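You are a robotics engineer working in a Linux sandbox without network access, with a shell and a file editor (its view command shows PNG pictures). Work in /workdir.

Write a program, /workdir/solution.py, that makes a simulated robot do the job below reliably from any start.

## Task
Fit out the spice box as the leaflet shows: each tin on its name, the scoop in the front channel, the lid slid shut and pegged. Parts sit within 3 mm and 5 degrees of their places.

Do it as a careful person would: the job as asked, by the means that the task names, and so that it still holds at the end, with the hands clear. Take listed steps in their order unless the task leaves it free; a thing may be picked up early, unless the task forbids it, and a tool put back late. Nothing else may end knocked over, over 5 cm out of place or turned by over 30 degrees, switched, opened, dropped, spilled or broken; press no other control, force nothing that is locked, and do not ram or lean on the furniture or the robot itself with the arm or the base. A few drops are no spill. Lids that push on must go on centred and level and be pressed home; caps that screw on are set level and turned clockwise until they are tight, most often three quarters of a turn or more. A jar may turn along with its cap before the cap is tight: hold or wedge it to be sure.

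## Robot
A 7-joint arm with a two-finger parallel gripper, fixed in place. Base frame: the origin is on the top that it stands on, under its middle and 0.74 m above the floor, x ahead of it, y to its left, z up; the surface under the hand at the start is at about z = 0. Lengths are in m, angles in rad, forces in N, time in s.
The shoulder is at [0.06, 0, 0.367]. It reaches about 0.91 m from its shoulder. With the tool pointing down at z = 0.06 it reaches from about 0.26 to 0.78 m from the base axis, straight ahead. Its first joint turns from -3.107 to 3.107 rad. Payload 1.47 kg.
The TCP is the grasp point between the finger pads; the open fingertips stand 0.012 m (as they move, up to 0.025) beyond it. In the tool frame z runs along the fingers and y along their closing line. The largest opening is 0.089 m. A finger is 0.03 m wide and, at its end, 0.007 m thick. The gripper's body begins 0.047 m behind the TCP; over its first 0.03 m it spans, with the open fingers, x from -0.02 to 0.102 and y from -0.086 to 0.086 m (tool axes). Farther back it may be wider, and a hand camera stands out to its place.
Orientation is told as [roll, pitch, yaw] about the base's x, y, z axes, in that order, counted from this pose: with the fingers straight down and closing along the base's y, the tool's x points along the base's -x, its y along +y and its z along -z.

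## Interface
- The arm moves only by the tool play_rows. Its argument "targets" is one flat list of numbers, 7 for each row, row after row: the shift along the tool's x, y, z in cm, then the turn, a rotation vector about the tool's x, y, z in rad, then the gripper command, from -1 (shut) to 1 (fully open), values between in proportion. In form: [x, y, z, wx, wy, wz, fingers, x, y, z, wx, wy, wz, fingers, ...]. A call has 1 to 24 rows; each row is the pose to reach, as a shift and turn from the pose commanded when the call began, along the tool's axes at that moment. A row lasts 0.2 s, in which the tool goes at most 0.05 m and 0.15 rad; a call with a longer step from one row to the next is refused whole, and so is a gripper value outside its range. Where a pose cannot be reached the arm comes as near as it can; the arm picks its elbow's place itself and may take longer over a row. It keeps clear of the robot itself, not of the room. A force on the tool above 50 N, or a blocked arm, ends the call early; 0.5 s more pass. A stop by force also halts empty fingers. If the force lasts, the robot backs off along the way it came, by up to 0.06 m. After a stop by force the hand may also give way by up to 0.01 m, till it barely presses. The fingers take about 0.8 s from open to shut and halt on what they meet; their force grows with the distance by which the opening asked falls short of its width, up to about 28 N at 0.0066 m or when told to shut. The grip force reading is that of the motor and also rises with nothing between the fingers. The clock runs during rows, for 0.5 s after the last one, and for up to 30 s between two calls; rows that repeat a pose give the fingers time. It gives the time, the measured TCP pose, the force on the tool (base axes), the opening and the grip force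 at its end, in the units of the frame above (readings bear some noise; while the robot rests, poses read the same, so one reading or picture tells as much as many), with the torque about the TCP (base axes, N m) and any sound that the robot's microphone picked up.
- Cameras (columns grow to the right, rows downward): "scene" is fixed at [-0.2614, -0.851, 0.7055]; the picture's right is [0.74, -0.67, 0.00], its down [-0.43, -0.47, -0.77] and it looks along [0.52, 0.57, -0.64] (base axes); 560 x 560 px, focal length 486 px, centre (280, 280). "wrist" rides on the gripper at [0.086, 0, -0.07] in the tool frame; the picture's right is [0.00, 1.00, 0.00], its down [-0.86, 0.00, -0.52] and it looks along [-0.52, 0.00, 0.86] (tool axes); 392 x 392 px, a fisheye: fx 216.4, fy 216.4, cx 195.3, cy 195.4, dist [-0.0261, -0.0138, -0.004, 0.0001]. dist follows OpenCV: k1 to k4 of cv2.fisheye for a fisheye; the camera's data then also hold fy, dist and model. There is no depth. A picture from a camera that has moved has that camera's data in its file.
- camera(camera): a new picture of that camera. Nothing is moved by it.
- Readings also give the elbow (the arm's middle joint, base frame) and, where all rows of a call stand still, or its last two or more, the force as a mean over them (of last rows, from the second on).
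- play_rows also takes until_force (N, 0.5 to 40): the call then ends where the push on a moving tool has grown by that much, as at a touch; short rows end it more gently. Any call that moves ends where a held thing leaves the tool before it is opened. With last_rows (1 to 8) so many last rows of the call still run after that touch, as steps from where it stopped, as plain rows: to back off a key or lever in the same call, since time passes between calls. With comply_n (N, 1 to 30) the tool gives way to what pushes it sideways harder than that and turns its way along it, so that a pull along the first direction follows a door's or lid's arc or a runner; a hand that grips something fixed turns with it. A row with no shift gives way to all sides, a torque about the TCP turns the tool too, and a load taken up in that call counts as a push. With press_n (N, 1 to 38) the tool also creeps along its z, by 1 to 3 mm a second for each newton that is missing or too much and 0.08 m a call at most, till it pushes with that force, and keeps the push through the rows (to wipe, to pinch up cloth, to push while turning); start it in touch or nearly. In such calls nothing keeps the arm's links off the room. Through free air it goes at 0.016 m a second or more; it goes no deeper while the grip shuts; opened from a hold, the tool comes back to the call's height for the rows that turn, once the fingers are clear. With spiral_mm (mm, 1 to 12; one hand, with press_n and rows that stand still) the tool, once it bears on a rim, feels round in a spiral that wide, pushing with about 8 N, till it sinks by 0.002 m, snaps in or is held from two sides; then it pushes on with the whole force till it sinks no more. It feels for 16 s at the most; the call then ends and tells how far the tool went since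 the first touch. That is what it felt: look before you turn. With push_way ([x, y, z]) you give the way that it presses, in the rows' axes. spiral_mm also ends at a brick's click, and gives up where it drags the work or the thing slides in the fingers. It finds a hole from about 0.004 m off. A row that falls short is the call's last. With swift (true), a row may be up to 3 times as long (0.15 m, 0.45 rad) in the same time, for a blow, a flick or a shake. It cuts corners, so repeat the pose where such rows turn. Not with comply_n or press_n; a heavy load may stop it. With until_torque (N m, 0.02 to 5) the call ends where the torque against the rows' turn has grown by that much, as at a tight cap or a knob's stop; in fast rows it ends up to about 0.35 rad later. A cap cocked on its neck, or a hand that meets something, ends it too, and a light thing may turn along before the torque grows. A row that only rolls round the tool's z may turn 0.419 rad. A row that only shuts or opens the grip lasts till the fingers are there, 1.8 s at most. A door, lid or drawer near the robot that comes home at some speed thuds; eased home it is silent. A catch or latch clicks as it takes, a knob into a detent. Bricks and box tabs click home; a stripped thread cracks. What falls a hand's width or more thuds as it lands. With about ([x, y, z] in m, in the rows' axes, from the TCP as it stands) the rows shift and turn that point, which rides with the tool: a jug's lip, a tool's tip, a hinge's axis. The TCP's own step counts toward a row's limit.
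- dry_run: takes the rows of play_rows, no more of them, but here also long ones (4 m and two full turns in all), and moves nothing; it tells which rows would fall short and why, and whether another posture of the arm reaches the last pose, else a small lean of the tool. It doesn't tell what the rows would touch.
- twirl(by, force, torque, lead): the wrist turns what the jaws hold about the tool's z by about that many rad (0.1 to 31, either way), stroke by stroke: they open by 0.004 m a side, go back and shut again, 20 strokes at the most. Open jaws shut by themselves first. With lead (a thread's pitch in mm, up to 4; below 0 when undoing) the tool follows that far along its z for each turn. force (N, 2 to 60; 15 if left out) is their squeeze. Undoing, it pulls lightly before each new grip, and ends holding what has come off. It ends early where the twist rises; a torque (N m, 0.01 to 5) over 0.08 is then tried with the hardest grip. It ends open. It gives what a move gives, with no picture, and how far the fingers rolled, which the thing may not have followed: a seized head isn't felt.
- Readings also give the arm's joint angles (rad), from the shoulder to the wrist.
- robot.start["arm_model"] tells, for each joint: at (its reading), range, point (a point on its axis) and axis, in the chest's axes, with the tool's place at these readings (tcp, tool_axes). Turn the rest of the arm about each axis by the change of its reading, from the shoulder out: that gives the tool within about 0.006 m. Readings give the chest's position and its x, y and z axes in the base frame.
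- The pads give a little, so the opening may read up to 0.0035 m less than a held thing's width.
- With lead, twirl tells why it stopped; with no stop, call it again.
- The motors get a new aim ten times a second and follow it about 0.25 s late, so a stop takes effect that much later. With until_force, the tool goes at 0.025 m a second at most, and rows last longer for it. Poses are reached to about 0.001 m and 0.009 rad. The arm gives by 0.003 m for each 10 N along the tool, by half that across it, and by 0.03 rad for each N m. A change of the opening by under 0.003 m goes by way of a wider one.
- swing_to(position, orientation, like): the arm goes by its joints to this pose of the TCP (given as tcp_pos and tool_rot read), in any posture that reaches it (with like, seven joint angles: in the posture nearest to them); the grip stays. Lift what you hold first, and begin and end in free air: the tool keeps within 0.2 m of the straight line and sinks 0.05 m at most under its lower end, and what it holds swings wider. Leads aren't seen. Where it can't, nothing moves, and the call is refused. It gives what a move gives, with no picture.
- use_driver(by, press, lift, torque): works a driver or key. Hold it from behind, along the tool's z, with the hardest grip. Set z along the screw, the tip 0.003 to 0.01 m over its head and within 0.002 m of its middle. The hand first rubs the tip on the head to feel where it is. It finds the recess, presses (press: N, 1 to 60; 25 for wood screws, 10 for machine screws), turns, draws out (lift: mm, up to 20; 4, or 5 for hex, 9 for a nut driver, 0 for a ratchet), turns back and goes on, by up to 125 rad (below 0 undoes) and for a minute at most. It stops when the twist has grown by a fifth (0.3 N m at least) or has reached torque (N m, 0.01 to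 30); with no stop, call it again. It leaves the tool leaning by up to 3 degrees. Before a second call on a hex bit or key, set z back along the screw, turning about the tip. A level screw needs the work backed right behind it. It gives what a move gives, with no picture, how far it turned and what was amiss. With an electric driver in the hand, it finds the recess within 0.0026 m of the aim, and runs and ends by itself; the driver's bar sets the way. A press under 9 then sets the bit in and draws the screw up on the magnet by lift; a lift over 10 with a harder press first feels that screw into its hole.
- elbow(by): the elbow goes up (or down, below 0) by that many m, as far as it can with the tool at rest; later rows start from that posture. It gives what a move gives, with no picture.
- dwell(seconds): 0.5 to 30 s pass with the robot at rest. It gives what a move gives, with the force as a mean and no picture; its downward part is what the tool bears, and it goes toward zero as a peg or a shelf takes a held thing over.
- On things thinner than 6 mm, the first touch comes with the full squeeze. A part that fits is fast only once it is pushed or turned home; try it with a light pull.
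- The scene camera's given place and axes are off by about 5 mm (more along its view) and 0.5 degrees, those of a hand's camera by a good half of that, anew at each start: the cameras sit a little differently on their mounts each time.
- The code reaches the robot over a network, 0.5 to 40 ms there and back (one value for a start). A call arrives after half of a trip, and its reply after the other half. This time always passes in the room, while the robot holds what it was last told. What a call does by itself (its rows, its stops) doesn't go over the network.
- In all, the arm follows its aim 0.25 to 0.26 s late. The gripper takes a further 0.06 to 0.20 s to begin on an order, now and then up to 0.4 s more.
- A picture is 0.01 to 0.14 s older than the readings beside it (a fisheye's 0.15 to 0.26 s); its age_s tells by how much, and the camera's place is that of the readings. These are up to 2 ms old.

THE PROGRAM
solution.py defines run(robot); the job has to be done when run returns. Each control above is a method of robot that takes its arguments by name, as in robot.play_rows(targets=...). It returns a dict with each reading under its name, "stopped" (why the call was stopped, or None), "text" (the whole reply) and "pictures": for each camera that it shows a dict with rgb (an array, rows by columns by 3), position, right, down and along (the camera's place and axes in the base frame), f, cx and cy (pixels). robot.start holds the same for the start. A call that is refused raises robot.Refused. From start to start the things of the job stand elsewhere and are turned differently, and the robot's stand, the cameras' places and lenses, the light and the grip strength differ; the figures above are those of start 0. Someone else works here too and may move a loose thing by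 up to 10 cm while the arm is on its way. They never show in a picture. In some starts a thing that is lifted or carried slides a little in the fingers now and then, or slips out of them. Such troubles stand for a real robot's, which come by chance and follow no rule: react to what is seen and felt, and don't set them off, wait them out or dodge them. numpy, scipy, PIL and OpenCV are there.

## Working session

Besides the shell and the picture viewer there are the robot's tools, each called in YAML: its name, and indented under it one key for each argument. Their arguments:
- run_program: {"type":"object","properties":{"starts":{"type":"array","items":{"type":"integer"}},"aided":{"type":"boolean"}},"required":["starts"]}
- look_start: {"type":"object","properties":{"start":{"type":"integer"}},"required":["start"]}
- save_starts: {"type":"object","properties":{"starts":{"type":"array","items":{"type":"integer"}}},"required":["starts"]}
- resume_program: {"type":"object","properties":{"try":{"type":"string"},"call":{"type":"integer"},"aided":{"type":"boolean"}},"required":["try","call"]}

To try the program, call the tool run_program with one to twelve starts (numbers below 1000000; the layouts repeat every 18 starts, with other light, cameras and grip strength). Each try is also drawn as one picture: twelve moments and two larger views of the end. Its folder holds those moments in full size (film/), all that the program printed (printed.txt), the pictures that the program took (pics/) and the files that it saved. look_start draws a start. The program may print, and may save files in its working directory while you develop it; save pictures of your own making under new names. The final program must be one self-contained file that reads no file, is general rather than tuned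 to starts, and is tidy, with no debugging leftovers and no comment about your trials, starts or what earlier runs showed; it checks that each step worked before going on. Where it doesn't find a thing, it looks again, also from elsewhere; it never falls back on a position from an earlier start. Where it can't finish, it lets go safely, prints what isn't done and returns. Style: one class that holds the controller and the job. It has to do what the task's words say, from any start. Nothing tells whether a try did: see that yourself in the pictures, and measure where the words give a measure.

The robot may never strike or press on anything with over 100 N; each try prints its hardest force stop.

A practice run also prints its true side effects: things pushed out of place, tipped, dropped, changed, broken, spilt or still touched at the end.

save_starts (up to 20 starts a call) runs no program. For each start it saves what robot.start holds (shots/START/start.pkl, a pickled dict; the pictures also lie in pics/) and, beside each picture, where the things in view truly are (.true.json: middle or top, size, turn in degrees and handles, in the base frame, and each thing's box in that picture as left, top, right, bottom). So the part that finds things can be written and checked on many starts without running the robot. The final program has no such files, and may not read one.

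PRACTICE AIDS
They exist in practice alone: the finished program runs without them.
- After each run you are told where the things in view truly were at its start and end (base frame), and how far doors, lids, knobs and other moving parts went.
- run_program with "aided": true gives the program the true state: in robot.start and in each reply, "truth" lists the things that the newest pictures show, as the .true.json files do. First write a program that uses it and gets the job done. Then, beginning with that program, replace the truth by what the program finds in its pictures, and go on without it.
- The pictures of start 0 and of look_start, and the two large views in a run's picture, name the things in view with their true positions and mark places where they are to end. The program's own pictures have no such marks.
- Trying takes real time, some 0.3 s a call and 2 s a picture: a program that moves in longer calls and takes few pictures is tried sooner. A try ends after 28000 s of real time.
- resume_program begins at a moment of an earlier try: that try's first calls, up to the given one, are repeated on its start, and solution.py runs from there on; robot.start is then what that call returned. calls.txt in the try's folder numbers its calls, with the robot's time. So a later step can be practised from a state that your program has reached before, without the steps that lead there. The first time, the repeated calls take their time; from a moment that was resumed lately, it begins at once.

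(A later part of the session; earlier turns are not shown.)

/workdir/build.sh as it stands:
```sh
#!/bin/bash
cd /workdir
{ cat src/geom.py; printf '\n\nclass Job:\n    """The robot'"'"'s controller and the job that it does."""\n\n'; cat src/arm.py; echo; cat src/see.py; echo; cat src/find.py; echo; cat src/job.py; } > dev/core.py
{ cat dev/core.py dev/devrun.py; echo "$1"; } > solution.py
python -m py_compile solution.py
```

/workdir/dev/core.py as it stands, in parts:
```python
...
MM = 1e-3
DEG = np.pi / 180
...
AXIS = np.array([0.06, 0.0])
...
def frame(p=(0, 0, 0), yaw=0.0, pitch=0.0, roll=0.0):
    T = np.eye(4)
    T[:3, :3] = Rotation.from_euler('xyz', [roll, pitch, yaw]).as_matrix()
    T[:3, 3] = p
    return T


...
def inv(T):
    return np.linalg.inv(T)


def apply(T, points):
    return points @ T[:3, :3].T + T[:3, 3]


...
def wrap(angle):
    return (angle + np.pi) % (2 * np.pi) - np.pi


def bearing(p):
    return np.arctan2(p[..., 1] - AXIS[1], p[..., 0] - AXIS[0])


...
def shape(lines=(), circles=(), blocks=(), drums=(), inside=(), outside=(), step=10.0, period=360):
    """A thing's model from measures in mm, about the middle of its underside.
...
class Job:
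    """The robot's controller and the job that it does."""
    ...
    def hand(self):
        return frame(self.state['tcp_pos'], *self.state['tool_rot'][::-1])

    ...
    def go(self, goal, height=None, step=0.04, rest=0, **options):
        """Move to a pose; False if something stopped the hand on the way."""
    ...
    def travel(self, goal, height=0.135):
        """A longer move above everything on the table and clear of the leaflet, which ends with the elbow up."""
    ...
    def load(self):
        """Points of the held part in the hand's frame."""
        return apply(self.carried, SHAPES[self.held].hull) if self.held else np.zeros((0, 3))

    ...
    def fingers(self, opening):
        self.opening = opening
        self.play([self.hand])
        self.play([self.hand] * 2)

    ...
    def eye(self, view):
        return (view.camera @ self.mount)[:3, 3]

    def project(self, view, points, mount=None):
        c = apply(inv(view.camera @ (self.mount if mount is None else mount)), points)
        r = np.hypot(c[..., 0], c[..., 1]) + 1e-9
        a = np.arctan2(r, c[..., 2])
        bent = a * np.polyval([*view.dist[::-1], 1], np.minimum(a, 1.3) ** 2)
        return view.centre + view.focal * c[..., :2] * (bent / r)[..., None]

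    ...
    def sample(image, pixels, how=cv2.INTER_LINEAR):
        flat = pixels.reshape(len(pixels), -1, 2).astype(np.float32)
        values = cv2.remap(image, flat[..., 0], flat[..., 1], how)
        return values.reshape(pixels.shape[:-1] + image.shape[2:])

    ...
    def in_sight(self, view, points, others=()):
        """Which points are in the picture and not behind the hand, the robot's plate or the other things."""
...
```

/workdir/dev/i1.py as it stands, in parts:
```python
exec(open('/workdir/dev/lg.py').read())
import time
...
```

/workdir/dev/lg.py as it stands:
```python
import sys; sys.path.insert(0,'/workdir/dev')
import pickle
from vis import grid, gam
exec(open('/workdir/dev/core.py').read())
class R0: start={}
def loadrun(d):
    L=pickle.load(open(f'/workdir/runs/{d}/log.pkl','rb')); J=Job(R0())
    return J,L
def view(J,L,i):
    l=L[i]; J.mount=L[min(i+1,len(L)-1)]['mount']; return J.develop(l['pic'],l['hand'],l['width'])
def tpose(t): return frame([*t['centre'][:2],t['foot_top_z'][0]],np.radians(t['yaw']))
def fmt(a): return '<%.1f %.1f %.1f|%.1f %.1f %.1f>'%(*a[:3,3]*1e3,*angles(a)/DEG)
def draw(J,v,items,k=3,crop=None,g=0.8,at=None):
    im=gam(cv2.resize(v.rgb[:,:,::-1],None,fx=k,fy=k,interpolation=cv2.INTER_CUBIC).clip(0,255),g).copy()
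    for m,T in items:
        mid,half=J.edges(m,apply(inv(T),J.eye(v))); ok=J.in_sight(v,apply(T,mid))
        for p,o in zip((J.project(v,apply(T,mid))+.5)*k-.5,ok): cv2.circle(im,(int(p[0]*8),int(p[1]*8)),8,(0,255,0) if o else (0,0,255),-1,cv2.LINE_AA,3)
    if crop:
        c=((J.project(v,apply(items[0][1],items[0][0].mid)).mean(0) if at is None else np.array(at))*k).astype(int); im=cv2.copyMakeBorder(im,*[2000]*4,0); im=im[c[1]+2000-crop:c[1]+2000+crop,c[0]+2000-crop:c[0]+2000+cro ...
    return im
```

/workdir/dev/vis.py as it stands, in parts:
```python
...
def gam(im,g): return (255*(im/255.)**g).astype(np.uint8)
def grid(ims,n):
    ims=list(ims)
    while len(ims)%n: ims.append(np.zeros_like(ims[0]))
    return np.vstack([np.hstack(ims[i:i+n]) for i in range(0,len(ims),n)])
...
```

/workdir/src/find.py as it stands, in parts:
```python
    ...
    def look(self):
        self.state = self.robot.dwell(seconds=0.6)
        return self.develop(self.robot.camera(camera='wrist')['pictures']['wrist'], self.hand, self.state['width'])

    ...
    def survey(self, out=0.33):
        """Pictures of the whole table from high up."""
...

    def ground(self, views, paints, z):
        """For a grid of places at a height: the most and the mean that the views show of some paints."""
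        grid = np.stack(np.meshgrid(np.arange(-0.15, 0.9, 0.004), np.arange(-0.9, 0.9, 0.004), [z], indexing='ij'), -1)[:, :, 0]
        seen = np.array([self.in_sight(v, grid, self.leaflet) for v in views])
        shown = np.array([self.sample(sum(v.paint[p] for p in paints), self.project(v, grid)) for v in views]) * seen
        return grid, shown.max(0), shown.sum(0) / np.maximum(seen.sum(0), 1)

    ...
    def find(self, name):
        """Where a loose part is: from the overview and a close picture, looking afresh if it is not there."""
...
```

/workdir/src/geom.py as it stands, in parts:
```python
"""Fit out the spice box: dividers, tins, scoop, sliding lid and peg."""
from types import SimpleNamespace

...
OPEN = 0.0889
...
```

```bash
cd /workdir; cat runs/017_start0/calls.txt | cut -c1-300; cat runs/017_start0/notes.txt; cat dev/kin.py; python - <<'E'
import pickle,numpy as np
for r in ('015_start2','015_start16','016_start3'):
    L=pickle.load(open(f'runs/{r}/log.pkl','rb'))
    for l in L[:4]: print(r,np.round(l['q'],2),np.round(l['hand'][:3,3],2))
E
grep -n "survey" -A8 dev/sol_013.py | sed -n 1,14p
```

```text
1 1.1 s play_rows
2 1.9 s play_rows
3 2.6 s play_rows
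4 3.4 s play_rows
5 4.1 s play_rows
   1 c2 v-1 TROUBLE it found no way there; nothing moved
   1 c2 v-1 POINT 0
   3 c5 v-1 TROUBLE it found no way there; nothing moved
   3 c5 v-1 POINT 0
   4 c8 v-1 TROUBLE it found no way there; nothing moved
   4 c8 v-1 POINT 0
import numpy as np, pickle
from scipy.spatial.transform import Rotation as Rot
M=pickle.load(open('/workdir/shots/2/start.pkl','rb'))['arm_model']
def fk(q):
    T=np.eye(4); pts=[]
    for a,p,d in zip(M['axis'],M['point'],np.array(q)-M['at']):
        pts.append((T@np.r_[p,1])[:3]+[0,0,.3669])
        S=np.eye(4); S[:3,:3]=Rot.from_rotvec(np.array(a)/np.linalg.norm(a)*d).as_matrix(); S[:3,3]=p-S[:3,:3]@p; T=T@S
    return (T@np.r_[M['tcp'],1])[:3]+[0,0,.3669],T[:3,:3]@np.array(M['tool_axes']).T,np.array(pts)
if __name__=='__main__':
    p,R,pts=fk(np.zeros(7)); print(p.round(4),R.round(3),pts.round(4))
    for s in (18,20):
        L,_=pickle.load(open(f'/workdir/runs/010_start{s}/log.pkl','rb'))
        for l in L:
            p,R,pts=fk(l['q']); H=l['hand']; rel=(np.arctan2(H[1,0],H[0,0])-np.arctan2(H[1,3],H[0,3]-.06))%(2*np.pi)
            print(l['tag'][:8],H[:3,3].round(2),'rel',int(np.degrees(rel)),np.round(l['q'],1),'elb',pts[3].round(2))
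015_start2 [ 0.78 -0.91  0.24  2.8   0.31  0.81 -0.24] [0.23 0.29 0.36]
015_start2 [ 0.26 -0.89  0.09  2.8   0.1   0.78 -0.08] [0.37 0.11 0.36]
015_start2 [-0.26 -0.89 -0.08  2.81 -0.1   0.78  0.08] [ 0.37 -0.11  0.36]
015_start2 [-0.79 -0.91 -0.24  2.8  -0.3   0.8   0.24] [ 0.23 -0.29  0.36]
015_start16 [-1.82  0.91  2.88  2.8  -0.32  0.81  0.24] [0.23 0.29 0.36]
015_start16 [-2.59  0.91  2.95  2.8  -0.24  0.8   0.18] [0.37 0.11 0.36]
015_start16 [-3.03  0.96  2.74  2.78 -0.52  0.88  0.4 ] [ 0.37 -0.11  0.36]
015_start16 [-3.06  1.37  2.38  2.71 -1.09  1.39  0.85] [ 0.22 -0.29  0.36]
016_start3 [ 0.89 -0.9   0.14  2.8   0.18  0.8  -0.13] [0.22 0.28 0.36]
016_start3 [ 0.38 -0.88 -0.03  2.8  -0.04  0.77  0.03] [0.37 0.11 0.36]
016_start3 [-0.15 -0.9  -0.18  2.8  -0.23  0.79  0.17] [ 0.37 -0.11  0.36]
016_start3 [-0.75 -0.92 -0.27  2.79 -0.35  0.82  0.26] [ 0.22 -0.29  0.36]
589:    def survey(self, out=0.33):
590-        """Pictures of the whole table from high up."""
591-        self.opening = OPEN
592-        self.move(frame((0, 0, max(0, 0.36 - self.hand[2, 3]))) @ self.hand)
593-        views = []
594-        for way in np.array([60, 20, -20, -60]) * DEG * np.copysign(1, self.hand[1, 3]):
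595-            self.travel(frame((AXIS[0] + out * np.cos(way), out * np.sin(way), 0.36), way + np.pi, 0.45))
596-            views.append(self.look())
597-        return views
--
670:        self.find_box(self.survey())
671-        return False
672-
673-    def take_stock(self, views):
```

```bash
cd /workdir; ls shots; python - <<'E'
import pickle,numpy as np,glob
for f in sorted(glob.glob('shots/*/start.pkl'),key=lambda f:int(f.split('/')[1])):
    S=pickle.load(open(f,'rb')); print(f.split('/')[1],np.round(S['joint angles'],2),np.round(S['tcp_pos'],2),np.round(S['tool_rot'],2))
print(np.round(S['arm_model']['range'],2))
E
```

```text
0
1
10
11
12
13
14
15
16
17
2
3
4
5
6
7
8
9
0 [-0.9  -0.34  0.26  2.58  0.11  0.89  2.42] [ 0.34 -0.2   0.26] [0. 0. 0.]
1 [ 1.03  0.84 -1.6   2.05  0.89  1.27  2.22] [ 0.52 -0.14  0.26] [ 0. -0.  0.]
2 [ 0.89 -0.4   0.12  2.44  0.05  1.11 -2.16] [0.24 0.3  0.33] [0. 0. 0.]
3 [ 1.59 -0.19  0.09  2.37  0.02  0.96 -1.48] [0.02 0.4  0.28] [0. 0. 0.]
4 [-1.81 -0.9   1.28  2.28  0.88  1.33  2.17] [ 0.45 -0.11  0.28] [0. 0. 0.]
5 [-1.02  0.62  1.48  2.09 -0.7   1.11 -2.34] [0.52 0.14 0.26] [0. 0. 0.]
6 [ 1.5  -0.64 -1.21  2.29 -0.65  1.2  -2.5 ] [0.46 0.05 0.3 ] [0. 0. 0.]
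7 [ 1.53 -0.6  -1.22  2.3  -0.61  1.15 -2.48] [0.46 0.07 0.29] [0. 0. 0.]
8 [ 0.81 -0.33 -0.14  2.58 -0.06  0.89 -2.43] [0.33 0.21 0.26] [0. 0. 0.]
9 [ 1.4  -0.84 -1.    2.26 -0.69  1.46 -2.45] [0.43 0.03 0.36] [0. 0. 0.]
10 [ 1.4   0.98 -1.89  2.26  0.92  1.41  2.24] [ 0.46 -0.07  0.29] [0. 0. 0.]
11 [ 0.68  0.06  0.1   1.95 -0.01  1.13 -2.36] [0.41 0.34 0.33] [0. 0. 0.]
12 [ 1.13  0.04  0.1   2.05 -0.    1.06 -1.9 ] [0.22 0.45 0.31] [0. 0. 0.]
13 [ 0.14  0.11  0.37  2.1  -0.05  0.94 -2.61] [0.48 0.23 0.27] [0. 0. 0.]
14 [-1.76 -0.95  1.27  2.28  0.92  1.38  2.22] [ 0.46 -0.08  0.28] [0. 0. 0.]
15 [ 1.03 -0.14  0.1   2.17  0.02  1.11 -2.02] [0.24 0.39 0.34] [0. 0. 0.]
16 [-1.04  0.64  1.5   2.08 -0.72  1.12 -2.34] [0.52 0.13 0.26] [0. 0. 0.]
17 [ 0.7   0.06  0.11  1.91 -0.01  1.18 -2.33] [0.4  0.35 0.35] [0. 0. 0.]
[[-3.05  3.05]
 [-2.02  2.06]
 [-3.05  3.05]
 [-0.05  3.16]
 [-3.05  3.05]
 [-1.66  3.11]
 [-3.05  3.05]]
```

```bash
cd /workdir; cat > dev/exp3.py <<'E'
def run(robot):
    J=Job(robot); J.note=lambda *a:0
    def q(): return np.round(J.state['joint angles'],2)
    def sw(tag,p,o,like=None):
        try:
            J.state=robot.swing_to(position=[float(v) for v in p],orientation=[float(v) for v in o],**({'like':[float(v) for v in like]} if like is not None else {})); print(tag,'ok',q(),round(J.state['t'],1)); return True
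        except robot.Refused as e: print(tag,'refused',str(e)[:80]); return False
    J.go(frame((0,0,0.36-J.hand[2,3]))@J.hand); print(q())
    p=J.hand[:3,3]; b=bearing(p); Q=J.state['joint angles']
    sw('same',p,[0,0,0],[b,0,0,2.1,0,1.0,Q[6]])
    way=np.copysign(60*DEG,p[1])
    P=[AXIS[0]+.33*np.cos(way),.33*np.sin(way),.36]
    sw('survey',P,[0,.45,wrap(way+np.pi)],[way,-.9,0,2.8,0,.8,0]) or sw('level',P,[0,0,wrap(way+np.pi)],[way,-.5,0,2.5,0,.8,0]) or sw('nolike',P,[0,.45,wrap(way+np.pi)])
E
{ cat dev/core.py dev/exp3.py; } > solution.py
```

```text
(no output)
```

run_program:
  starts: [0,1,4]
  aided: true

```text
start 0: the program ran to its end; ended at 6 s after 4 calls; force stops 0; side effects: none; picture: runs/018_start0/film.png
truly, at the start (base frame, m): spice box middle [0.28, -0.307, 0.035], turned -90.0 degrees; long divider middle [0.301, -0.572, 0.032], turned -90.0 degrees; short divider middle [0.361, -0.502, 0.032], turned -90.0 degrees; short divider middle [0.36, -0.642, 0.032], turned -90.0 degrees; turmeric tin middle [0.25, -0.016, 0.033], turned -70.0 degrees; chilli tin middle [0.341, -0.092, 0.033], turned -88.0 degrees; cumin tin middle [0.244, 0.066, 0.033], turned -79.0 degrees; kokum tin middle [0.335, -0.01, 0.033], turned -97.0 degrees; salt tin middle [0.248, -0.112, 0.033], turned -107.0 degrees; coriander tin middle [0.329, 0.072, 0.033], turned -106.0 degrees; spice scoop middle [0.165, -0.022, 0.022], turned -86.0 degrees; sliding lid middle [0.164, -0.547, 0.024], turned -90.0 degrees; lid peg middle [0.155, -0.681, 0.029], turned -90.0 degrees; spice box leaflet middle [0.566, -0.187, 0.133], turned -94.0 degrees; tin board middle [0.26, -0.015, 0.008], turned -86.0 degrees
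truly, at the end (base frame, m): spice box middle [0.28, -0.307, 0.035], turned -90.0 degrees; long divider middle [0.301, -0.572, 0.032], turned -90.0 degrees; short divider middle [0.361, -0.502, 0.032], turned -90.0 degrees; short divider middle [0.36, -0.642, 0.032], turned -90.0 degrees; turmeric tin middle [0.25, -0.016, 0.033], turned -70.0 degrees; chilli tin middle [0.341, -0.092, 0.033], turned -88.0 degrees; cumin tin middle [0.244, 0.066, 0.033], turned -79.0 degrees; kokum tin middle [0.335, -0.01, 0.033], turned -97.0 degrees; salt tin middle [0.248, -0.112, 0.033], turned -107.0 degrees; coriander tin middle [0.329, 0.072, 0.033], turned -106.0 degrees; spice scoop middle [0.165, -0.022, 0.022], turned -86.0 degrees; sliding lid middle [0.164, -0.547, 0.024], turned -90.0 degrees; lid peg middle [0.155, -0.681, 0.029], turned -90.0 degrees; spice box leaflet middle [0.566, -0.187, 0.133], turned -94.0 degrees; tin board middle [0.26, -0.015, 0.008], turned -86.0 degrees
[-0.9  -0.46  0.22  2.38  0.1   1.22  2.41]
same ok [-0.79 -0.45  0.13  2.37  0.06  1.22  2.45] 2.0
survey refused it found no way there; nothing moved
level ok [-1.04 -0.5  -0.    2.42 -0.    1.23 -0.  ] 5.5

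start 1: the program ran to its end; ended at 8 s after 4 calls; force stops 0; side effects: none; picture: runs/018_start1/film.png
truly, at the start (base frame, m): spice box middle [0.296, 0.128, 0.035], turned -90.0 degrees; long divider middle [0.353, -0.13, 0.032], turned -93.0 degrees; short divider middle [0.417, -0.063, 0.032], turned -93.0 degrees; short divider middle [0.409, -0.203, 0.032], turned -93.0 degrees; turmeric tin middle [0.297, 0.386, 0.033], turned -72.0 degrees; chilli tin middle [0.385, 0.308, 0.033], turned -90.0 degrees; cumin tin middle [0.293, 0.468, 0.033], turned -81.0 degrees; kokum tin middle [0.381, 0.377, 0.033], turned -120.0 degrees; salt tin middle [0.3, 0.304, 0.033], turned -63.0 degrees; coriander tin middle [0.378, 0.471, 0.033], turned -108.0 degrees; spice scoop middle [0.212, 0.383, 0.022], turned -88.0 degrees; sliding lid middle [0.217, -0.099, 0.024], turned -93.0 degrees; lid peg middle [0.269, -0.336, 0.018], turned -102.0 degrees; divider board middle [0.288, -0.127, 0.016], turned -93.0 degrees; spice box leaflet middle [0.582, 0.225, 0.133], turned -92.0 degrees
truly, at the end (base frame, m): spice box middle [0.296, 0.128, 0.035], turned -90.0 degrees; long divider middle [0.353, -0.13, 0.032], turned -93.0 degrees; short divider middle [0.417, -0.063, 0.032], turned -93.0 degrees; short divider middle [0.409, -0.203, 0.032], turned -93.0 degrees; turmeric tin middle [0.297, 0.386, 0.033], turned -72.0 degrees; chilli tin middle [0.385, 0.308, 0.033], turned -90.0 degrees; cumin tin middle [0.293, 0.468, 0.033], turned -81.0 degrees; kokum tin middle [0.381, 0.377, 0.033], turned -120.0 degrees; salt tin middle [0.3, 0.304, 0.033], turned -63.0 degrees; coriander tin middle [0.378, 0.471, 0.033], turned -108.0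 degrees; spice scoop middle [0.212, 0.383, 0.022], turned -88.0 degrees; sliding lid middle [0.217, -0.099, 0.024], turned -93.0 degrees; lid peg middle [0.269, -0.336, 0.018], turned -102.0 degrees; divider board middle [0.288, -0.127, 0.016], turned -93.0 degrees
[ 1.07  0.76 -1.76  1.89  0.75  1.47  2.28]
same ok [-0.18  0.   -0.12  1.94 -0.    1.2   2.85] 3.8
survey refused it found no way there; nothing moved
level ok [-1.04 -0.5  -0.    2.42  0.    1.22 -0.  ] 7.7

start 4: the program ran to its end; ended at 7 s after 4 calls; force stops 0; side effects: none; picture: runs/018_start4/film.png
truly, at the start (base frame, m): spice box middle [0.287, 0.159, 0.035], turned -85.0 degrees; long divider middle [0.404, -0.099, 0.032], turned -89.0 degrees; short divider middle [0.463, -0.028, 0.032], turned -89.0 degrees; short divider middle [0.465, -0.168, 0.032], turned -89.0 degrees; turmeric tin middle [0.338, 0.449, 0.033], turned 160.0 degrees; chilli tin middle [0.392, 0.349, 0.033], turned -103.0 degrees; cumin tin middle [0.353, 0.522, 0.033], turned -30.0 degrees; kokum tin middle [0.421, 0.42, 0.033], turned -179.0 degrees; salt tin middle [0.296, 0.369, 0.033], turned -156.0 degrees; coriander tin middle [0.424, 0.51, 0.033], turned -121.0 degrees; spice scoop middle [0.241, 0.462, 0.022], turned -101.0 degrees; sliding lid middle [0.267, -0.078, 0.024], turned -89.0 degrees; lid peg middle [0.252, -0.263, 0.018], turned 81.0 degrees; divider board middle [0.339, -0.1, 0.016], turned -89.0 degrees
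truly, at the end (base frame, m): spice box middle [0.287, 0.159, 0.035], turned -85.0 degrees; long divider middle [0.404, -0.099, 0.032], turned -89.0 degrees; short divider middle [0.463, -0.028, 0.032], turned -89.0 degrees; short divider middle [0.465, -0.168, 0.032], turned -89.0 degrees; turmeric tin middle [0.338, 0.449, 0.033], turned 160.0 degrees; chilli tin middle [0.392, 0.349, 0.033], turned -103.0 degrees; cumin tin middle [0.353, 0.522, 0.033], turned -30.0 degrees; kokum tin middle [0.421, 0.42, 0.033], turned -179.0 degrees; salt tin middle [0.296, 0.369, 0.033], turned -156.0 degrees; coriander tin middle [0.424, 0.51, 0.033], turned -121.0 degrees; spice scoop middle [0.241, 0.462, 0.022], turned -101.0 degrees; sliding lid middle [0.267, -0.078, 0.024], turned -89.0 degrees; lid peg middle [0.252, -0.263, 0.018], turned 81.0 degrees; divider board middle [0.339, -0.1, 0.016], turned -89.0 degrees
[-1.8  -0.87  1.13  2.13  0.76  1.5   2.22]
same ok [-0.8  -0.26  0.48  2.19  0.13  1.19  2.75] 2.8
survey refused it found no way there; nothing moved
level ok [-1.04 -0.5  -0.    2.42 -0.    1.23  0.  ] 6.6
```

```bash
cd /workdir; python - <<'E'
s=open('src/find.py').read()
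a=s.index("    def survey(self"); b=s.index("    def ground(self")
s=s[:a]+'''    def survey(self, out=0.33):
        """Pictures of the whole table from high up; the arm starts on them with its elbow up and its joints unwound."""
        self.fingers(OPEN)
        self.go(frame((0, 0, max(0, 0.36 - self.hand[2, 3]))) @ self.hand)
        ways = np.array([60, 20, -20, -60]) * DEG * np.copysign(1, self.hand[1, 3])
        stands = [(float(AXIS[0] + out * np.cos(way)), float(out * np.sin(way)), 0.36) for way in ways]
        for way, stand in zip(ways, stands):
            with suppress(self.robot.Refused):
                self.state = self.robot.swing_to(position=list(stand), orientation=[0, 0, float(wrap(way + np.pi))],
                                                 like=[float(way), -0.5, 0, 2.4, 0, 1.2, 0])
                break
        views = []
        for way, stand in zip(ways, stands):
            self.travel(frame(stand, way + np.pi, 0.45))
            views.append(self.look())
        return views

'''+s[b:]
open('src/find.py','w').write(s)
s=open('src/geom.py').read()
s=s.replace("from types import","from contextlib import suppress\nfrom types import")
open('src/geom.py','w').write(s)
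E
./build.sh "GIVE_UP=3"
```

```text
(no output)
```

run_program:
  starts: [0,1]
  aided: true

```text
start 0: the program ran to its end; ended at 671 s after 622 calls; force stops 0; side effects: sp left is still touched; picture: runs/019_start0/film.png
truly, at the start (base frame, m): spice box middle [0.28, -0.307, 0.035], turned -90.0 degrees; long divider middle [0.301, -0.572, 0.032], turned -90.0 degrees; short divider middle [0.361, -0.502, 0.032], turned -90.0 degrees; short divider middle [0.36, -0.642, 0.032], turned -90.0 degrees; turmeric tin middle [0.25, -0.016, 0.033], turned -70.0 degrees; chilli tin middle [0.341, -0.092, 0.033], turned -88.0 degrees; cumin tin middle [0.244, 0.066, 0.033], turned -79.0 degrees; kokum tin middle [0.335, -0.01, 0.033], turned -97.0 degrees; salt tin middle [0.248, -0.112, 0.033], turned -107.0 degrees; coriander tin middle [0.329, 0.072, 0.033], turned -106.0 degrees; spice scoop middle [0.165, -0.022, 0.022], turned -86.0 degrees; sliding lid middle [0.164, -0.547, 0.024], turned -90.0 degrees; lid peg middle [0.155, -0.681, 0.029], turned -90.0 degrees; spice box leaflet middle [0.566, -0.187, 0.133], turned -94.0 degrees; tin board middle [0.26, -0.015, 0.008], turned -86.0 degrees
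truly, at the end (base frame, m): spice box middle [0.281, -0.307, 0.035], turned -90.0 degrees; long divider middle [0.297, -0.304, 0.032], turned -90.0 degrees; short divider middle [0.298, -0.332, 0.032], turned 0.0 degrees; short divider middle [0.298, -0.276, 0.032], turned 0.0 degrees; turmeric tin middle [0.326, -0.247, 0.033], turned -85.0 degrees; chilli tin middle [0.324, -0.305, 0.033], turned -94.0 degrees; cumin tin middle [0.326, -0.362, 0.033], turned -85.0 degrees; kokum tin middle [0.269, -0.247, 0.033], turned -93.0 degrees; salt tin middle [0.269, -0.305, 0.033], turned -83.0 degrees; coriander tin middle [0.27, -0.36, 0.033], turned -94.0 degrees; spice scoop middle [0.165, -0.023, 0.022], turned -86.0 degrees; sliding lid middle [0.164, -0.547, 0.024], turned -90.0 degrees; lid peg middle [0.155, -0.681, 0.029], turned -90.0 degrees; tin board middle [0.26, -0.015, 0.008], turned -86.0 degrees; spice box leaflet middle [0.566, -0.187, 0.133], turned -94.0 degrees
Mishap: the scoop is no longer where it was seen.
Mishap: the fingers met something on their way to the scoop.
Mishap: the fingers met something on their way to the scoop.
fitted 9

start 1: the program ran to its end; ended at 843 s after 611 calls; force stops 2, the hardest at 70 N; side effects: sp lid is still touched; picture: runs/019_start1/film.png
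truly, at the start (base frame, m): spice box middle [0.296, 0.128, 0.035], turned -90.0 degrees; long divider middle [0.353, -0.13, 0.032], turned -93.0 degrees; short divider middle [0.417, -0.063, 0.032], turned -93.0 degrees; short divider middle [0.409, -0.203, 0.032], turned -93.0 degrees; turmeric tin middle [0.297, 0.386, 0.033], turned -72.0 degrees; chilli tin middle [0.385, 0.308, 0.033], turned -90.0 degrees; cumin tin middle [0.293, 0.468, 0.033], turned -81.0 degrees; kokum tin middle [0.381, 0.377, 0.033], turned -120.0 degrees; salt tin middle [0.3, 0.304, 0.033], turned -63.0 degrees; coriander tin middle [0.378, 0.471, 0.033], turned -108.0 degrees; spice scoop middle [0.212, 0.383, 0.022], turned -88.0 degrees; sliding lid middle [0.217, -0.099, 0.024], turned -93.0 degrees; lid peg middle [0.269, -0.336, 0.018], turned -102.0 degrees; divider board middle [0.288, -0.127, 0.016], turned -93.0 degrees; spice box leaflet middle [0.582, 0.225, 0.133], turned -92.0 degrees
truly, at the end (base frame, m): spice box middle [0.296, 0.129, 0.035], turned -90.0 degrees; sliding lid middle [0.295, 0.123, 0.077], turned -90.0 degrees; lid peg middle [0.295, 0.044, 0.074], turned 43.0 degrees; divider board middle [0.288, -0.127, 0.016], turned -93.0 degrees; spice box leaflet middle [0.582, 0.225, 0.133], turned -92.0 degrees; tin board middle [0.307, 0.387, 0.008], turned -88.0 degrees
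Mishap: the peg is not in its place.
Mishap: found no way to take the peg.
solution.py:1304: UserWarning: Gimbal lock detected. Setting third angle to zero since it is not possible to uniquely determine all angles.
  s.lines.append('%4.0f c%d v%d '%(s.state['t'],s.robot.n,len(s.log)-1)+' '.join(s.fmt(x) for x in a))
Mishap: the arm did not get to [0.3   0.027 0.049]: stopped in row 2: the force on the tool passed its limit at 70 N (the readings are from after the stop); the commanded pose is now the measured one.
fitted 11
```

```bash
cd /workdir; cut -c1-170 runs/019_start1/notes.txt | grep -v truth | tail -48; echo; cut -c1-170 runs/019_start0/notes.txt | head -40;  cut -c1-170 runs/019_start0/notes.txt | tail -22
```

```text
 607 c438 v54 spot lid 0.68 <218.7 -97.8 10.0|-93.4 0.0 0.0>
 623 c450 v54 grip lid 0.0206 <0.5 0.7 -0.5|0.1 -0.1 0.0>
 630 c457 v55 hold lid 0.85 <-0.4 0.8 -0.5|0.1 -0.9 -0.2> 0.85 <-0.4 0.8 -0.5|0.1 -0.9 -0.2>
 633 c460 v56 hold lid 0.73 <1.3 0.3 -0.2|0.2 -0.6 0.4> 0.73 <1.3 0.3 -0.2|0.2 -0.6 0.4>
 638 c463 v56 porch 165.7 None
 640 c467 v57 hold lid 0.6 <0.0 -0.1 -0.4|-1.0 0.1 0.8> 0.85 <1.1 -0.3 -0.4|0.8 -2.1 1.0>
 646 c470 v57 porch 162.3 None
 649 c474 v58 hold lid 0.86 <-0.2 -0.4 0.1|0.5 1.4 0.2> 0.86 <-0.2 -0.4 0.1|0.5 1.4 0.2>
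 655 c477 v58 porch 146.7 None
 656 c479 v59 hold lid 0.36 <-0.4 -0.1 -0.5|-0.9 1.9 0.1> 0.82 <0.4 0.1 -0.4|0.9 11.2 0.6>
 656 c479 v59 slide <144.2 0.2 2.0|-0.4 9.8 0.3> <297.3 128.8 0.0|-89.7 0.0 0.0>
 663 c483 v60 hold lid 0.61 <0.2 1.0 -0.3|-1.4 -0.5 -1.3> 0.75 <0.4 1.1 -1.0|-1.4 2.2 2.1>
 663 c483 v60 slide <95.9 4.6 3.3|-1.0 5.5 3.0> <297.3 128.8 0.0|-90.0 0.0 0.0>
 670 c487 v61 hold lid 0.62 <0.5 -0.0 0.8|-0.5 -0.8 -0.4> 0.62 <0.5 -0.0 0.8|-0.5 -0.8 -0.4>
 670 c487 v61 slide <15.5 0.8 4.0|-0.0 -0.5 0.4> <297.3 128.8 0.0|-90.2 0.0 0.0>
 674 c491 v62 hold lid 0.77 <0.9 0.2 0.6|-0.5 -1.0 1.9> 0.77 <0.9 0.2 0.6|-0.5 -1.0 1.9>
 674 c491 v62 slide <13.2 -0.9 4.3|0.3 -0.9 2.4> <297.0 129.1 0.0|-90.2 0.0 0.0>
 678 c495 v63 hold lid 0.56 <1.1 0.2 -0.2|-0.2 -0.5 1.8> 0.63 <0.9 -0.0 0.9|-0.4 -2.8 2.3>
 678 c495 v63 slide <5.3 -0.1 3.2|0.7 0.1 0.9> <296.8 129.5 0.0|-90.5 0.0 0.0>
 682 c499 v64 hold lid 0.64 <0.8 0.4 0.9|0.2 -0.4 -2.0> 0.64 <0.8 0.4 0.9|0.2 -0.4 -2.0>
 682 c499 v64 slide <5.0 -0.9 4.4|-0.6 0.4 -3.7> <296.1 130.3 0.0|-90.0 0.0 0.0>
 692 c508 v65 seated lid [0.51 1.  ] <3.1 0.4 -0.4|0.7 0.0 0.0>
 692 c508 v65 POINT 11
 692 c508 v65 guess peg 0.3 <269.0 -334.0 10.0|0.0 0.0 0.0>
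 702 c512 v66 spot peg 1.05 <270.3 -336.7 0.0|0.0 0.0 0.0>
 702 c512 v66 block [0.29 0.29] <296.8 -277.1 10.0|50.0 0.0 0.0>
 702 c514 v66 take peg 0.0 <270.3 -336.7 48.0|80.0 0.0 0.0>
 705 c517 v67 spot peg 0.86 <269.9 -336.9 0.0|0.0 0.0 0.0>
 719 c528 v67 grip peg 0.0139 <0.1 0.2 0.8|-0.2 -0.1 0.6>
 732 c535 v68 hold peg 0.54 <0.0 0.3 -0.3|-0.0 -0.2 0.1> 0.68 <-0.0 0.4 -0.4|-0.0 -9.0 0.0>
 742 c544 v68 peg <0.6 0.6 20.5|-0.3 -0.4 0.1> None
 759 c545 v68 spiral <-0.6 1.3 6.0|0.2 -0.7 -0.3>  -1.749] elbow: [0.0792, -0.0295, 0.6633] joints allow a turn about the tool's z of: [5.061, -2.269] the tool went since
 773 c559 v71 seated peg [0.4  1.03] <-0.4 0.8 0.0|-0.0 0.0 0.0>
 773 c559 v71 TROUBLE the peg is not in its place
 773 c559 v71 POINT 11
 780 c566 v73 spot peg 0.87 <297.7 22.1 0.0|0.0 0.0 0.0>
 784 c569 v74 spot peg 0.7 <298.3 24.8 0.0|0.0 0.0 0.0>
 784 c569 v74 block [0.58 0.63] <355.7 -24.8 10.0|84.9 0.0 0.0>
 784 c569 v74 TROUBLE found no way to take the peg
 784 c569 v74 POINT 11
 831 c601 v82 guess peg 0.08 <287.3 41.8 10.0|0.0 0.0 0.0>
 837 c604 v83 spot peg 0.8 <295.3 42.3 7.0|0.0 90.0 86.1>
 837 c604 v83 block [0.53 0.62] <327.0 -2.4 10.0|1.0 0.0 0.0>
 837 c606 v83 rough peg <296.4 27.3 27.0|-86.1 0.0 0.0>
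 841 c610 v84 spot peg 0.61 <301.8 41.6 7.0|0.0 90.0 98.1>
 843 c611 v84 STOP stopped in row 2: the force on the tool passed its limit at 70 N (the readings are from after the stop); the commanded pose is now the measured one <30
 843 c611 v84 TROUBLE the arm did not get to [0.3   0.027 0.049]: stopped in row 2: the force on the tool passed its limit at 70 N (the readings are from after the stop);
 843 c611 v84 POINT 11

  81 c52 v12 POINT 0
  81 c52 v12 guess long divider 0.46 <304.0 -573.0 10.0|87.2 0.0 0.0>
  88 c55 v13 spot long divider 0.88 <300.4 -571.5 10.0|89.5 0.0 0.0>
  88 c57 v13 take long divider 0.0 <300.4 -571.5 60.0|89.5 0.0 0.0>
  92 c60 v14 spot long divider 0.93 <300.4 -571.5 10.0|89.6 0.0 0.0>
 114 c76 v14 grip long divider 0.0049 <-0.1 0.4 -0.8|0.0 -0.1 -0.4>
 121 c82 v15 truth [-0.5 -0.3  0. ] tilt 0 exp 0 w 4.9
 133 c88 v15 wall -0.5 0.0
 136 c91 v15 down long divider <1.0 -0.2 42.2|0.2 -0.2 0.1>
 141 c93 v15 home <-0.0 0.1 -0.2|0.2 -0.2 0.1>
 149 c101 v16 seated long divider [0.9  0.57] <1.9 -0.2 0.5|0.1 0.0 0.0>
 149 c101 v16 POINT 1
 149 c101 v16 guess short divider 0.45 <358.0 -642.0 10.0|90.0 0.0 0.0>
 155 c104 v17 spot short divider 0.93 <359.8 -641.9 10.0|89.4 0.0 0.0>
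 155 c106 v17 take short divider 0.2 <360.0 -619.9 60.0|89.4 0.0 0.0>
 159 c109 v18 spot short divider 0.86 <359.9 -641.7 10.0|89.5 0.0 0.0>
 175 c120 v18 grip short divider 0.005 <0.4 0.0 -0.3|0.0 -0.1 -0.3>
 184 c127 v19 truth [-1.   0.3 -0.1] tilt 0 exp 0 w 5.0
 196 c133 v19 wall 0.3 0.7
 205 c141 v19 down short divider <0.6 0.1 38.4|0.1 -0.1 -0.1>
 209 c143 v19 home <-0.8 0.9 -0.2|0.1 -0.1 -0.1>
 216 c150 v20 seated short divider [0.76 0.09] <1.0 0.1 -0.0|-0.4 0.0 0.0>
 216 c150 v20 POINT 2
 216 c150 v20 guess short divider 0.4 <361.0 -504.0 10.0|90.0 0.0 0.0>
 224 c154 v21 spot short divider 0.86 <360.8 -501.6 10.0|89.4 0.0 0.0>
 224 c156 v21 take short divider 0.0 <361.0 -479.6 60.0|89.4 0.0 0.0>
 228 c159 v22 spot short divider 0.94 <360.9 -501.6 10.0|89.6 0.0 0.0>
 246 c171 v22 grip short divider 0.0047 <0.2 -0.3 -0.2|0.1 0.2 -0.1>
 255 c178 v23 truth [-0.7  0.3 -0.1] tilt 0 exp 0 w 4.7
 266 c184 v23 wall 0.3 0.4
 275 c191 v23 down short divider <-0.1 0.3 37.6|-0.4 0.2 0.2>
 279 c193 v23 home <-0.2 -0.2 0.1|0.1 -0.1 -0.1>
 286 c200 v24 seated short divider [0.84 0.07] <0.9 1.0 0.1|0.1 0.0 0.0>
 286 c200 v24 POINT 3
 286 c200 v24 guess turmeric 0.48 <250.0 -15.0 10.0|0.0 0.0 0.0>
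 292 c203 v25 spot turmeric 0.62 <249.3 -15.9 10.0|0.0 0.0 0.0>
 292 c205 v25 take turmeric 0.6 <249.3 -15.9 69.5|106.0 0.0 0.0>
 297 c208 v26 spot turmeric 0.47 <249.5 -15.5 10.0|-74.0 0.0 0.0>
 306 c215 v26 grip turmeric 0.0142 <-0.2 0.0 -0.2|-0.0 -0.3 -0.1>
 315 c223 v27 truth [-0.5  0.1 -0.3] tilt 0 exp 0 w 14.2
 589 c433 v47 hold coriander 0.61 <0.2 -0.4 -0.6|0.0 -1.1 -0.9> 0.63 <0.0 -0.3 -0.6|0.0 -1.5 -1.0>
 604 c441 v47 down coriander <-0.9 0.2 -0.8|0.1 0.2 0.0>
 610 c448 v48 seated coriander [0.74 0.98] <-1.1 1.4 0.9|0.0 0.0 0.0>
 610 c448 v48 POINT 9
 610 c448 v48 guess scoop 0.4 <166.0 -21.0 16.0|-84.9 0.0 0.0>
 617 c451 v49 spot scoop 0.48 <151.9 -28.2 0.1|-92.4 -0.5 -8.3>
 617 c502 v49 rough scoop <174.2 -3.9 21.9|87.6 0.5 53.3>
 623 c505 v50 spot scoop 0.32 <158.4 -22.6 16.6|-86.4 -0.3 -11.9>
 623 c505 v50 TROUBLE the scoop is no longer where it was seen
 623 c505 v50 POINT 9
 628 c508 v50 guess scoop 0.4 <166.0 -21.0 16.0|-84.9 0.0 0.0>
 635 c511 v51 spot scoop 0.38 <159.9 -22.9 17.0|-86.3 0.2 -6.9>
 635 c544 v51 rough scoop <179.0 3.3 39.6|93.7 -0.2 51.9>
 641 c548 v52 spot scoop 0.47 <160.5 -21.3 14.5|-87.2 1.3 1.0>
 648 c552 v52 TROUBLE the fingers met something on their way to the scoop
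 648 c552 v52 POINT 9
 652 c555 v52 guess scoop 0.4 <166.0 -21.0 16.0|-84.9 0.0 0.0>
 658 c558 v53 spot scoop 0.45 <161.0 -23.3 17.6|-86.5 0.4 -5.5>
 658 c615 v53 rough scoop <180.5 -12.3 40.7|93.5 -0.4 50.5>
 664 c618 v54 spot scoop 0.48 <159.7 -21.4 15.0|-87.1 0.9 -3.1>
 671 c622 v54 TROUBLE the fingers met something on their way to the scoop
 671 c622 v54 POINT 9
```

```bash
cd /workdir; cat > dev/p.py <<'E'
exec(open('/workdir/dev/lg.py').read())
# usage: p.py run i,j,k [k] [gamma] [cols]
J,L=loadrun(sys.argv[1]); k=float(sys.argv[3]) if len(sys.argv)>3 else 1.3; g=float(sys.argv[4]) if len(sys.argv)>4 else .7
ims=[]
for i in map(int,sys.argv[2].split(',')):
    v=view(J,L,i); im=gam(cv2.resize(v.rgb[:,:,::-1],None,fx=k,fy=k,interpolation=cv2.INTER_CUBIC).clip(0,255),g).copy(); cv2.putText(im,str(i),(8,22),0,.7,(0,0,255),2); ims.append(im)
cv2.imwrite('v/a.png',grid(ims,int(sys.argv[5]) if len(sys.argv)>5 else 3))
E
python dev/p.py 019_start1 56,59,60,62,65,71; grep truth runs/019_start1/notes.txt | tail -14 | cut -c1-100; sed -n 455,510p runs/019_start1/calls.txt | cut -c1-120 | head -5
```

```text
 482 c347 v43 truth [ 0.3 -0.2 -0.1] tilt 0 exp 0 w 13.5
 528 c382 v47 truth [ 0.5  0.4 -0.6] tilt 1 exp 0 w 14.1
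 574 c417 v51 truth [-2.8 -0.4  5.4] tilt 14 exp 14 w 12.1
 630 c457 v55 truth [ 1.3 -0.3  0.6] tilt 0 exp 0 w 20.6
 633 c460 v56 truth [1.5 0.5 0.5] tilt 1 exp 1 w 20.6
 640 c467 v57 truth [ 1.6  0.7 -0.1] tilt 1 exp 1 w 20.6
 649 c474 v58 truth [-0.1  0.3  0.5] tilt 2 exp 0 w 20.6
 656 c479 v59 truth [-0.5  0.8  0.2] tilt 10 exp 2 w 20.6
 663 c483 v60 truth [0.8 0.1 1.1] tilt 8 exp 3 w 21.3
 670 c487 v61 truth [ 1.  -0.1  2.2] tilt 4 exp 1 w 21.3
 674 c491 v62 truth [ 1.1 -0.2  1.7] tilt 4 exp 0 w 21.3
 678 c495 v63 truth [ 1.5 -0.2  2. ] tilt 4 exp 1 w 21.7
 682 c499 v64 truth [1.9 0.  1.7] tilt 4 exp 2 w 21.7
 732 c535 v68 truth [1.7 0.3 0.5] tilt 0 exp 0 w 13.9
455 629.2 s elbow
456 630.4 s dwell
457 630.4 s camera
458 631.9 s play_rows
459 633.0 s dwell
```

View /workdir/v/a.png

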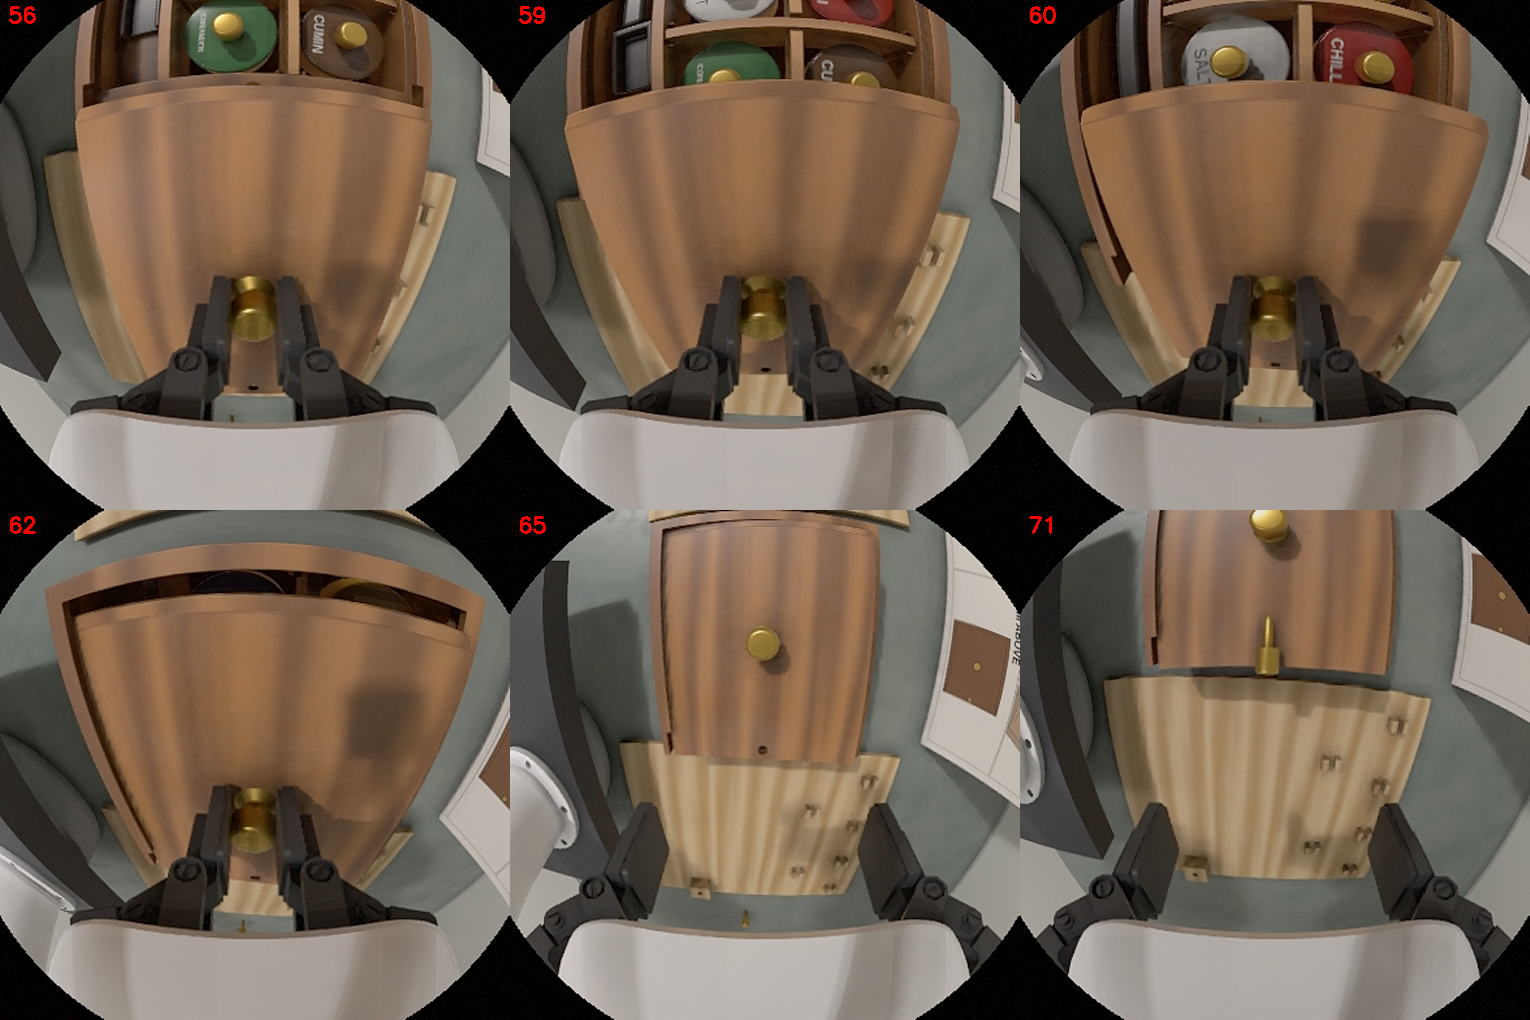

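```bash
cd /workdir; cat > dev/r1.py <<'E'
exec(open('/workdir/dev/lg.py').read())
def rect(J,v,T,x0,x1,y0,y1,z,s=8,g=0.6):
    xs=np.arange(x0,x1,1/s); ys=np.arange(y1,y0,-1/s)
    P=np.stack(np.meshgrid(xs,ys,[z]),-1)[:,:,0]*MM
    im=gam(J.sample(v.rgb,J.project(v,apply(T,P)),cv2.INTER_CUBIC)[:,:,::-1].clip(0,255),g).copy()
    for x in range(int(np.ceil(x0/5))*5,x1,5): cv2.line(im,(int((x-x0)*s),0),(int((x-x0)*s),8),(0,255,0)); cv2.putText(im,str(x),(int((x-x0)*s)-8,20),0,.35,(0,255,0))
    for y in range(int(np.ceil(y0/5))*5,y1,5): cv2.line(im,(0,int((y1-y)*s)),(8,int((y1-y)*s)),(0,255,0)); cv2.putText(im,str(y),(10,int((y1-y)*s)+4),0,.35,(0,255,0))
    return im
if __name__=='__main__':
    J,L=loadrun('019_start1'); ims=[]
    for i in (55,56):
        v=view(J,L,i); T=L[i]['hand']@L[i]['gripped']
        ims+=[rect(J,v,T,-105,-70,55,90,5,10),rect(J,v,T,-105,-70,-90,-55,5,10)]
    # box porch from nearest views
    for y0,y1 in ((55,90),(-90,-55)):
        c=np.array([.088,(y0+y1)/2e3,.069]); d=[]
        for i,l in enumerate(L[:55]):
            if l['box'] is None: continue
            v=view(J,L,i); B=L[i+1]['box']; p=apply(B,c)
            if J.in_sight(v,p[None])[0]: d.append((np.linalg.norm(J.eye(v)-p),i))
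        for _,i in sorted(d)[:4]:
            v=view(J,L,i); print(i,np.round(apply(inv(L[i+1]['box']),J.eye(v))*1e3)); ims.append(rect(J,v,L[i+1]['box'],68,103,y0,y1,69,10))
    cv2.imwrite('v/a.png',grid(ims,4))
E
python dev/r1.py
```

```text
23 [ 26.  83. 217.]
36 [ 27.  47. 224.]
24 [ 16.  62. 223.]
48 [ 26.   4. 223.]
48 [ 26.   4. 223.]
47 [-35. -11. 217.]
36 [ 27.  47. 224.]
44 [-33.  -7. 223.]
```

View /workdir/v/a.png

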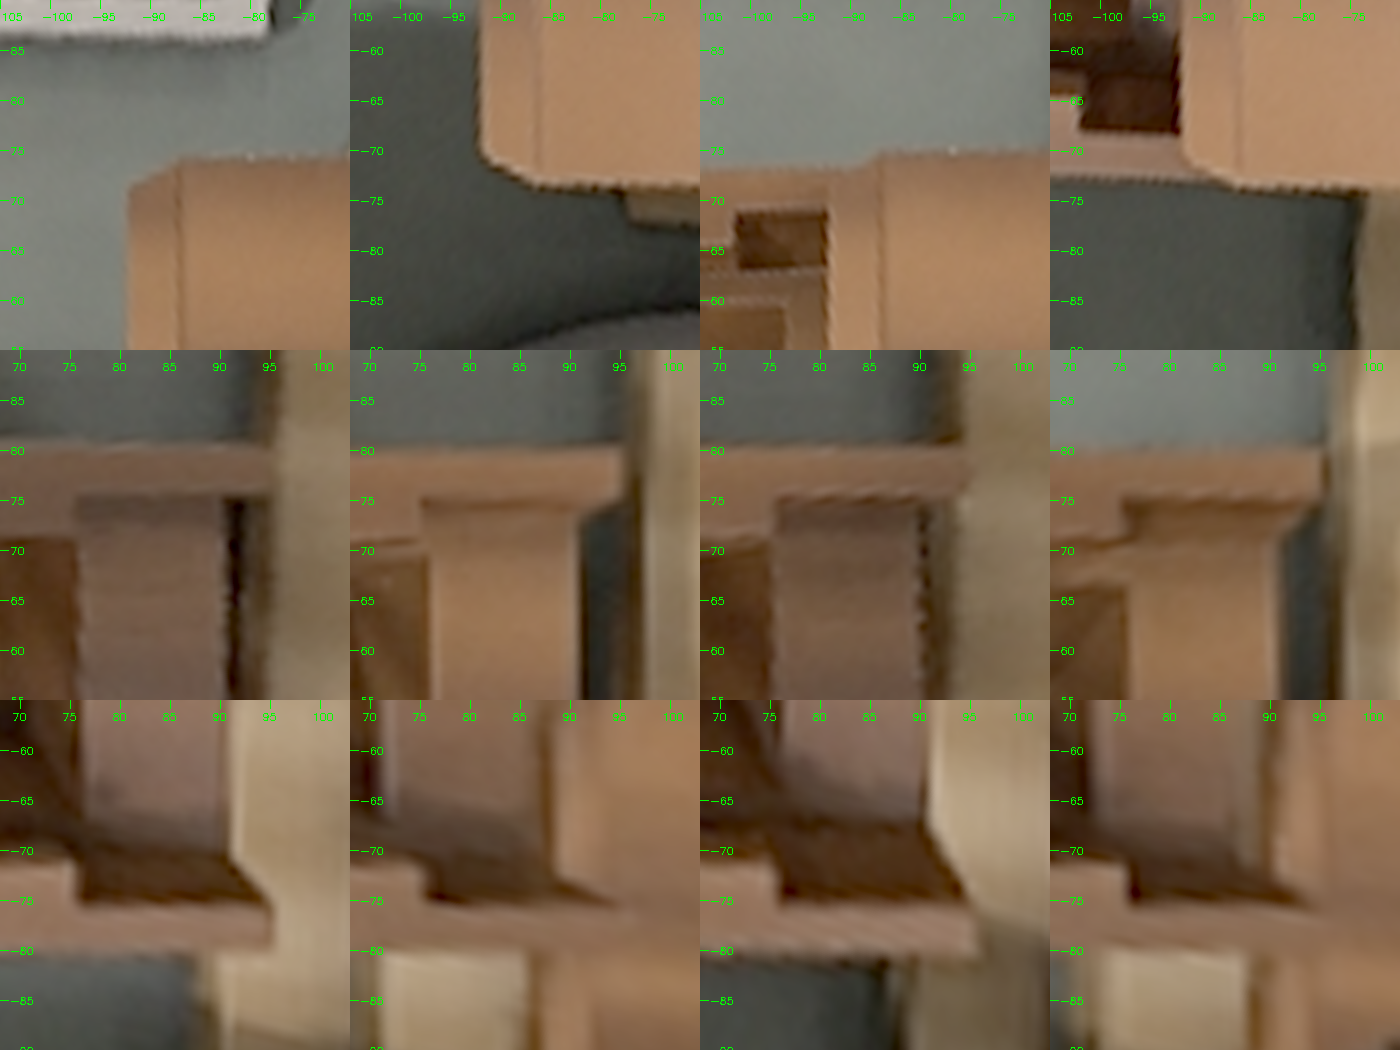

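```bash
cd /workdir; python dev/p.py 019_start0 49,50,52 1.3 0.6; python - <<'E'
import cv2,glob
a=cv2.imread('/workdir/v/a.png'); f=sorted(glob.glob('/workdir/runs/019_start0/film/*')); print(f[-4:])
b=cv2.imread('/workdir/start0/pics/000_scene.png'); c=cv2.imread(f[-1]); print(c.shape)
h=509; b=cv2.resize(b,(h,h)); c=cv2.resize(c,(int(c.shape[1]*h/c.shape[0]),h))
import numpy as np
r=np.zeros_like(a)[:h]; x=np.hstack([b,c])[:,:a.shape[1]]; r[:,:x.shape[1]]=x
cv2.imwrite('/workdir/v/a.png',np.vstack([a,r]))
E
```

```text
['/workdir/runs/019_start0/film/08_325s.png', '/workdir/runs/019_start0/film/09_454s.png', '/workdir/runs/019_start0/film/10_560s.png', '/workdir/runs/019_start0/film/11_671s.png']
(400, 640, 3)
```

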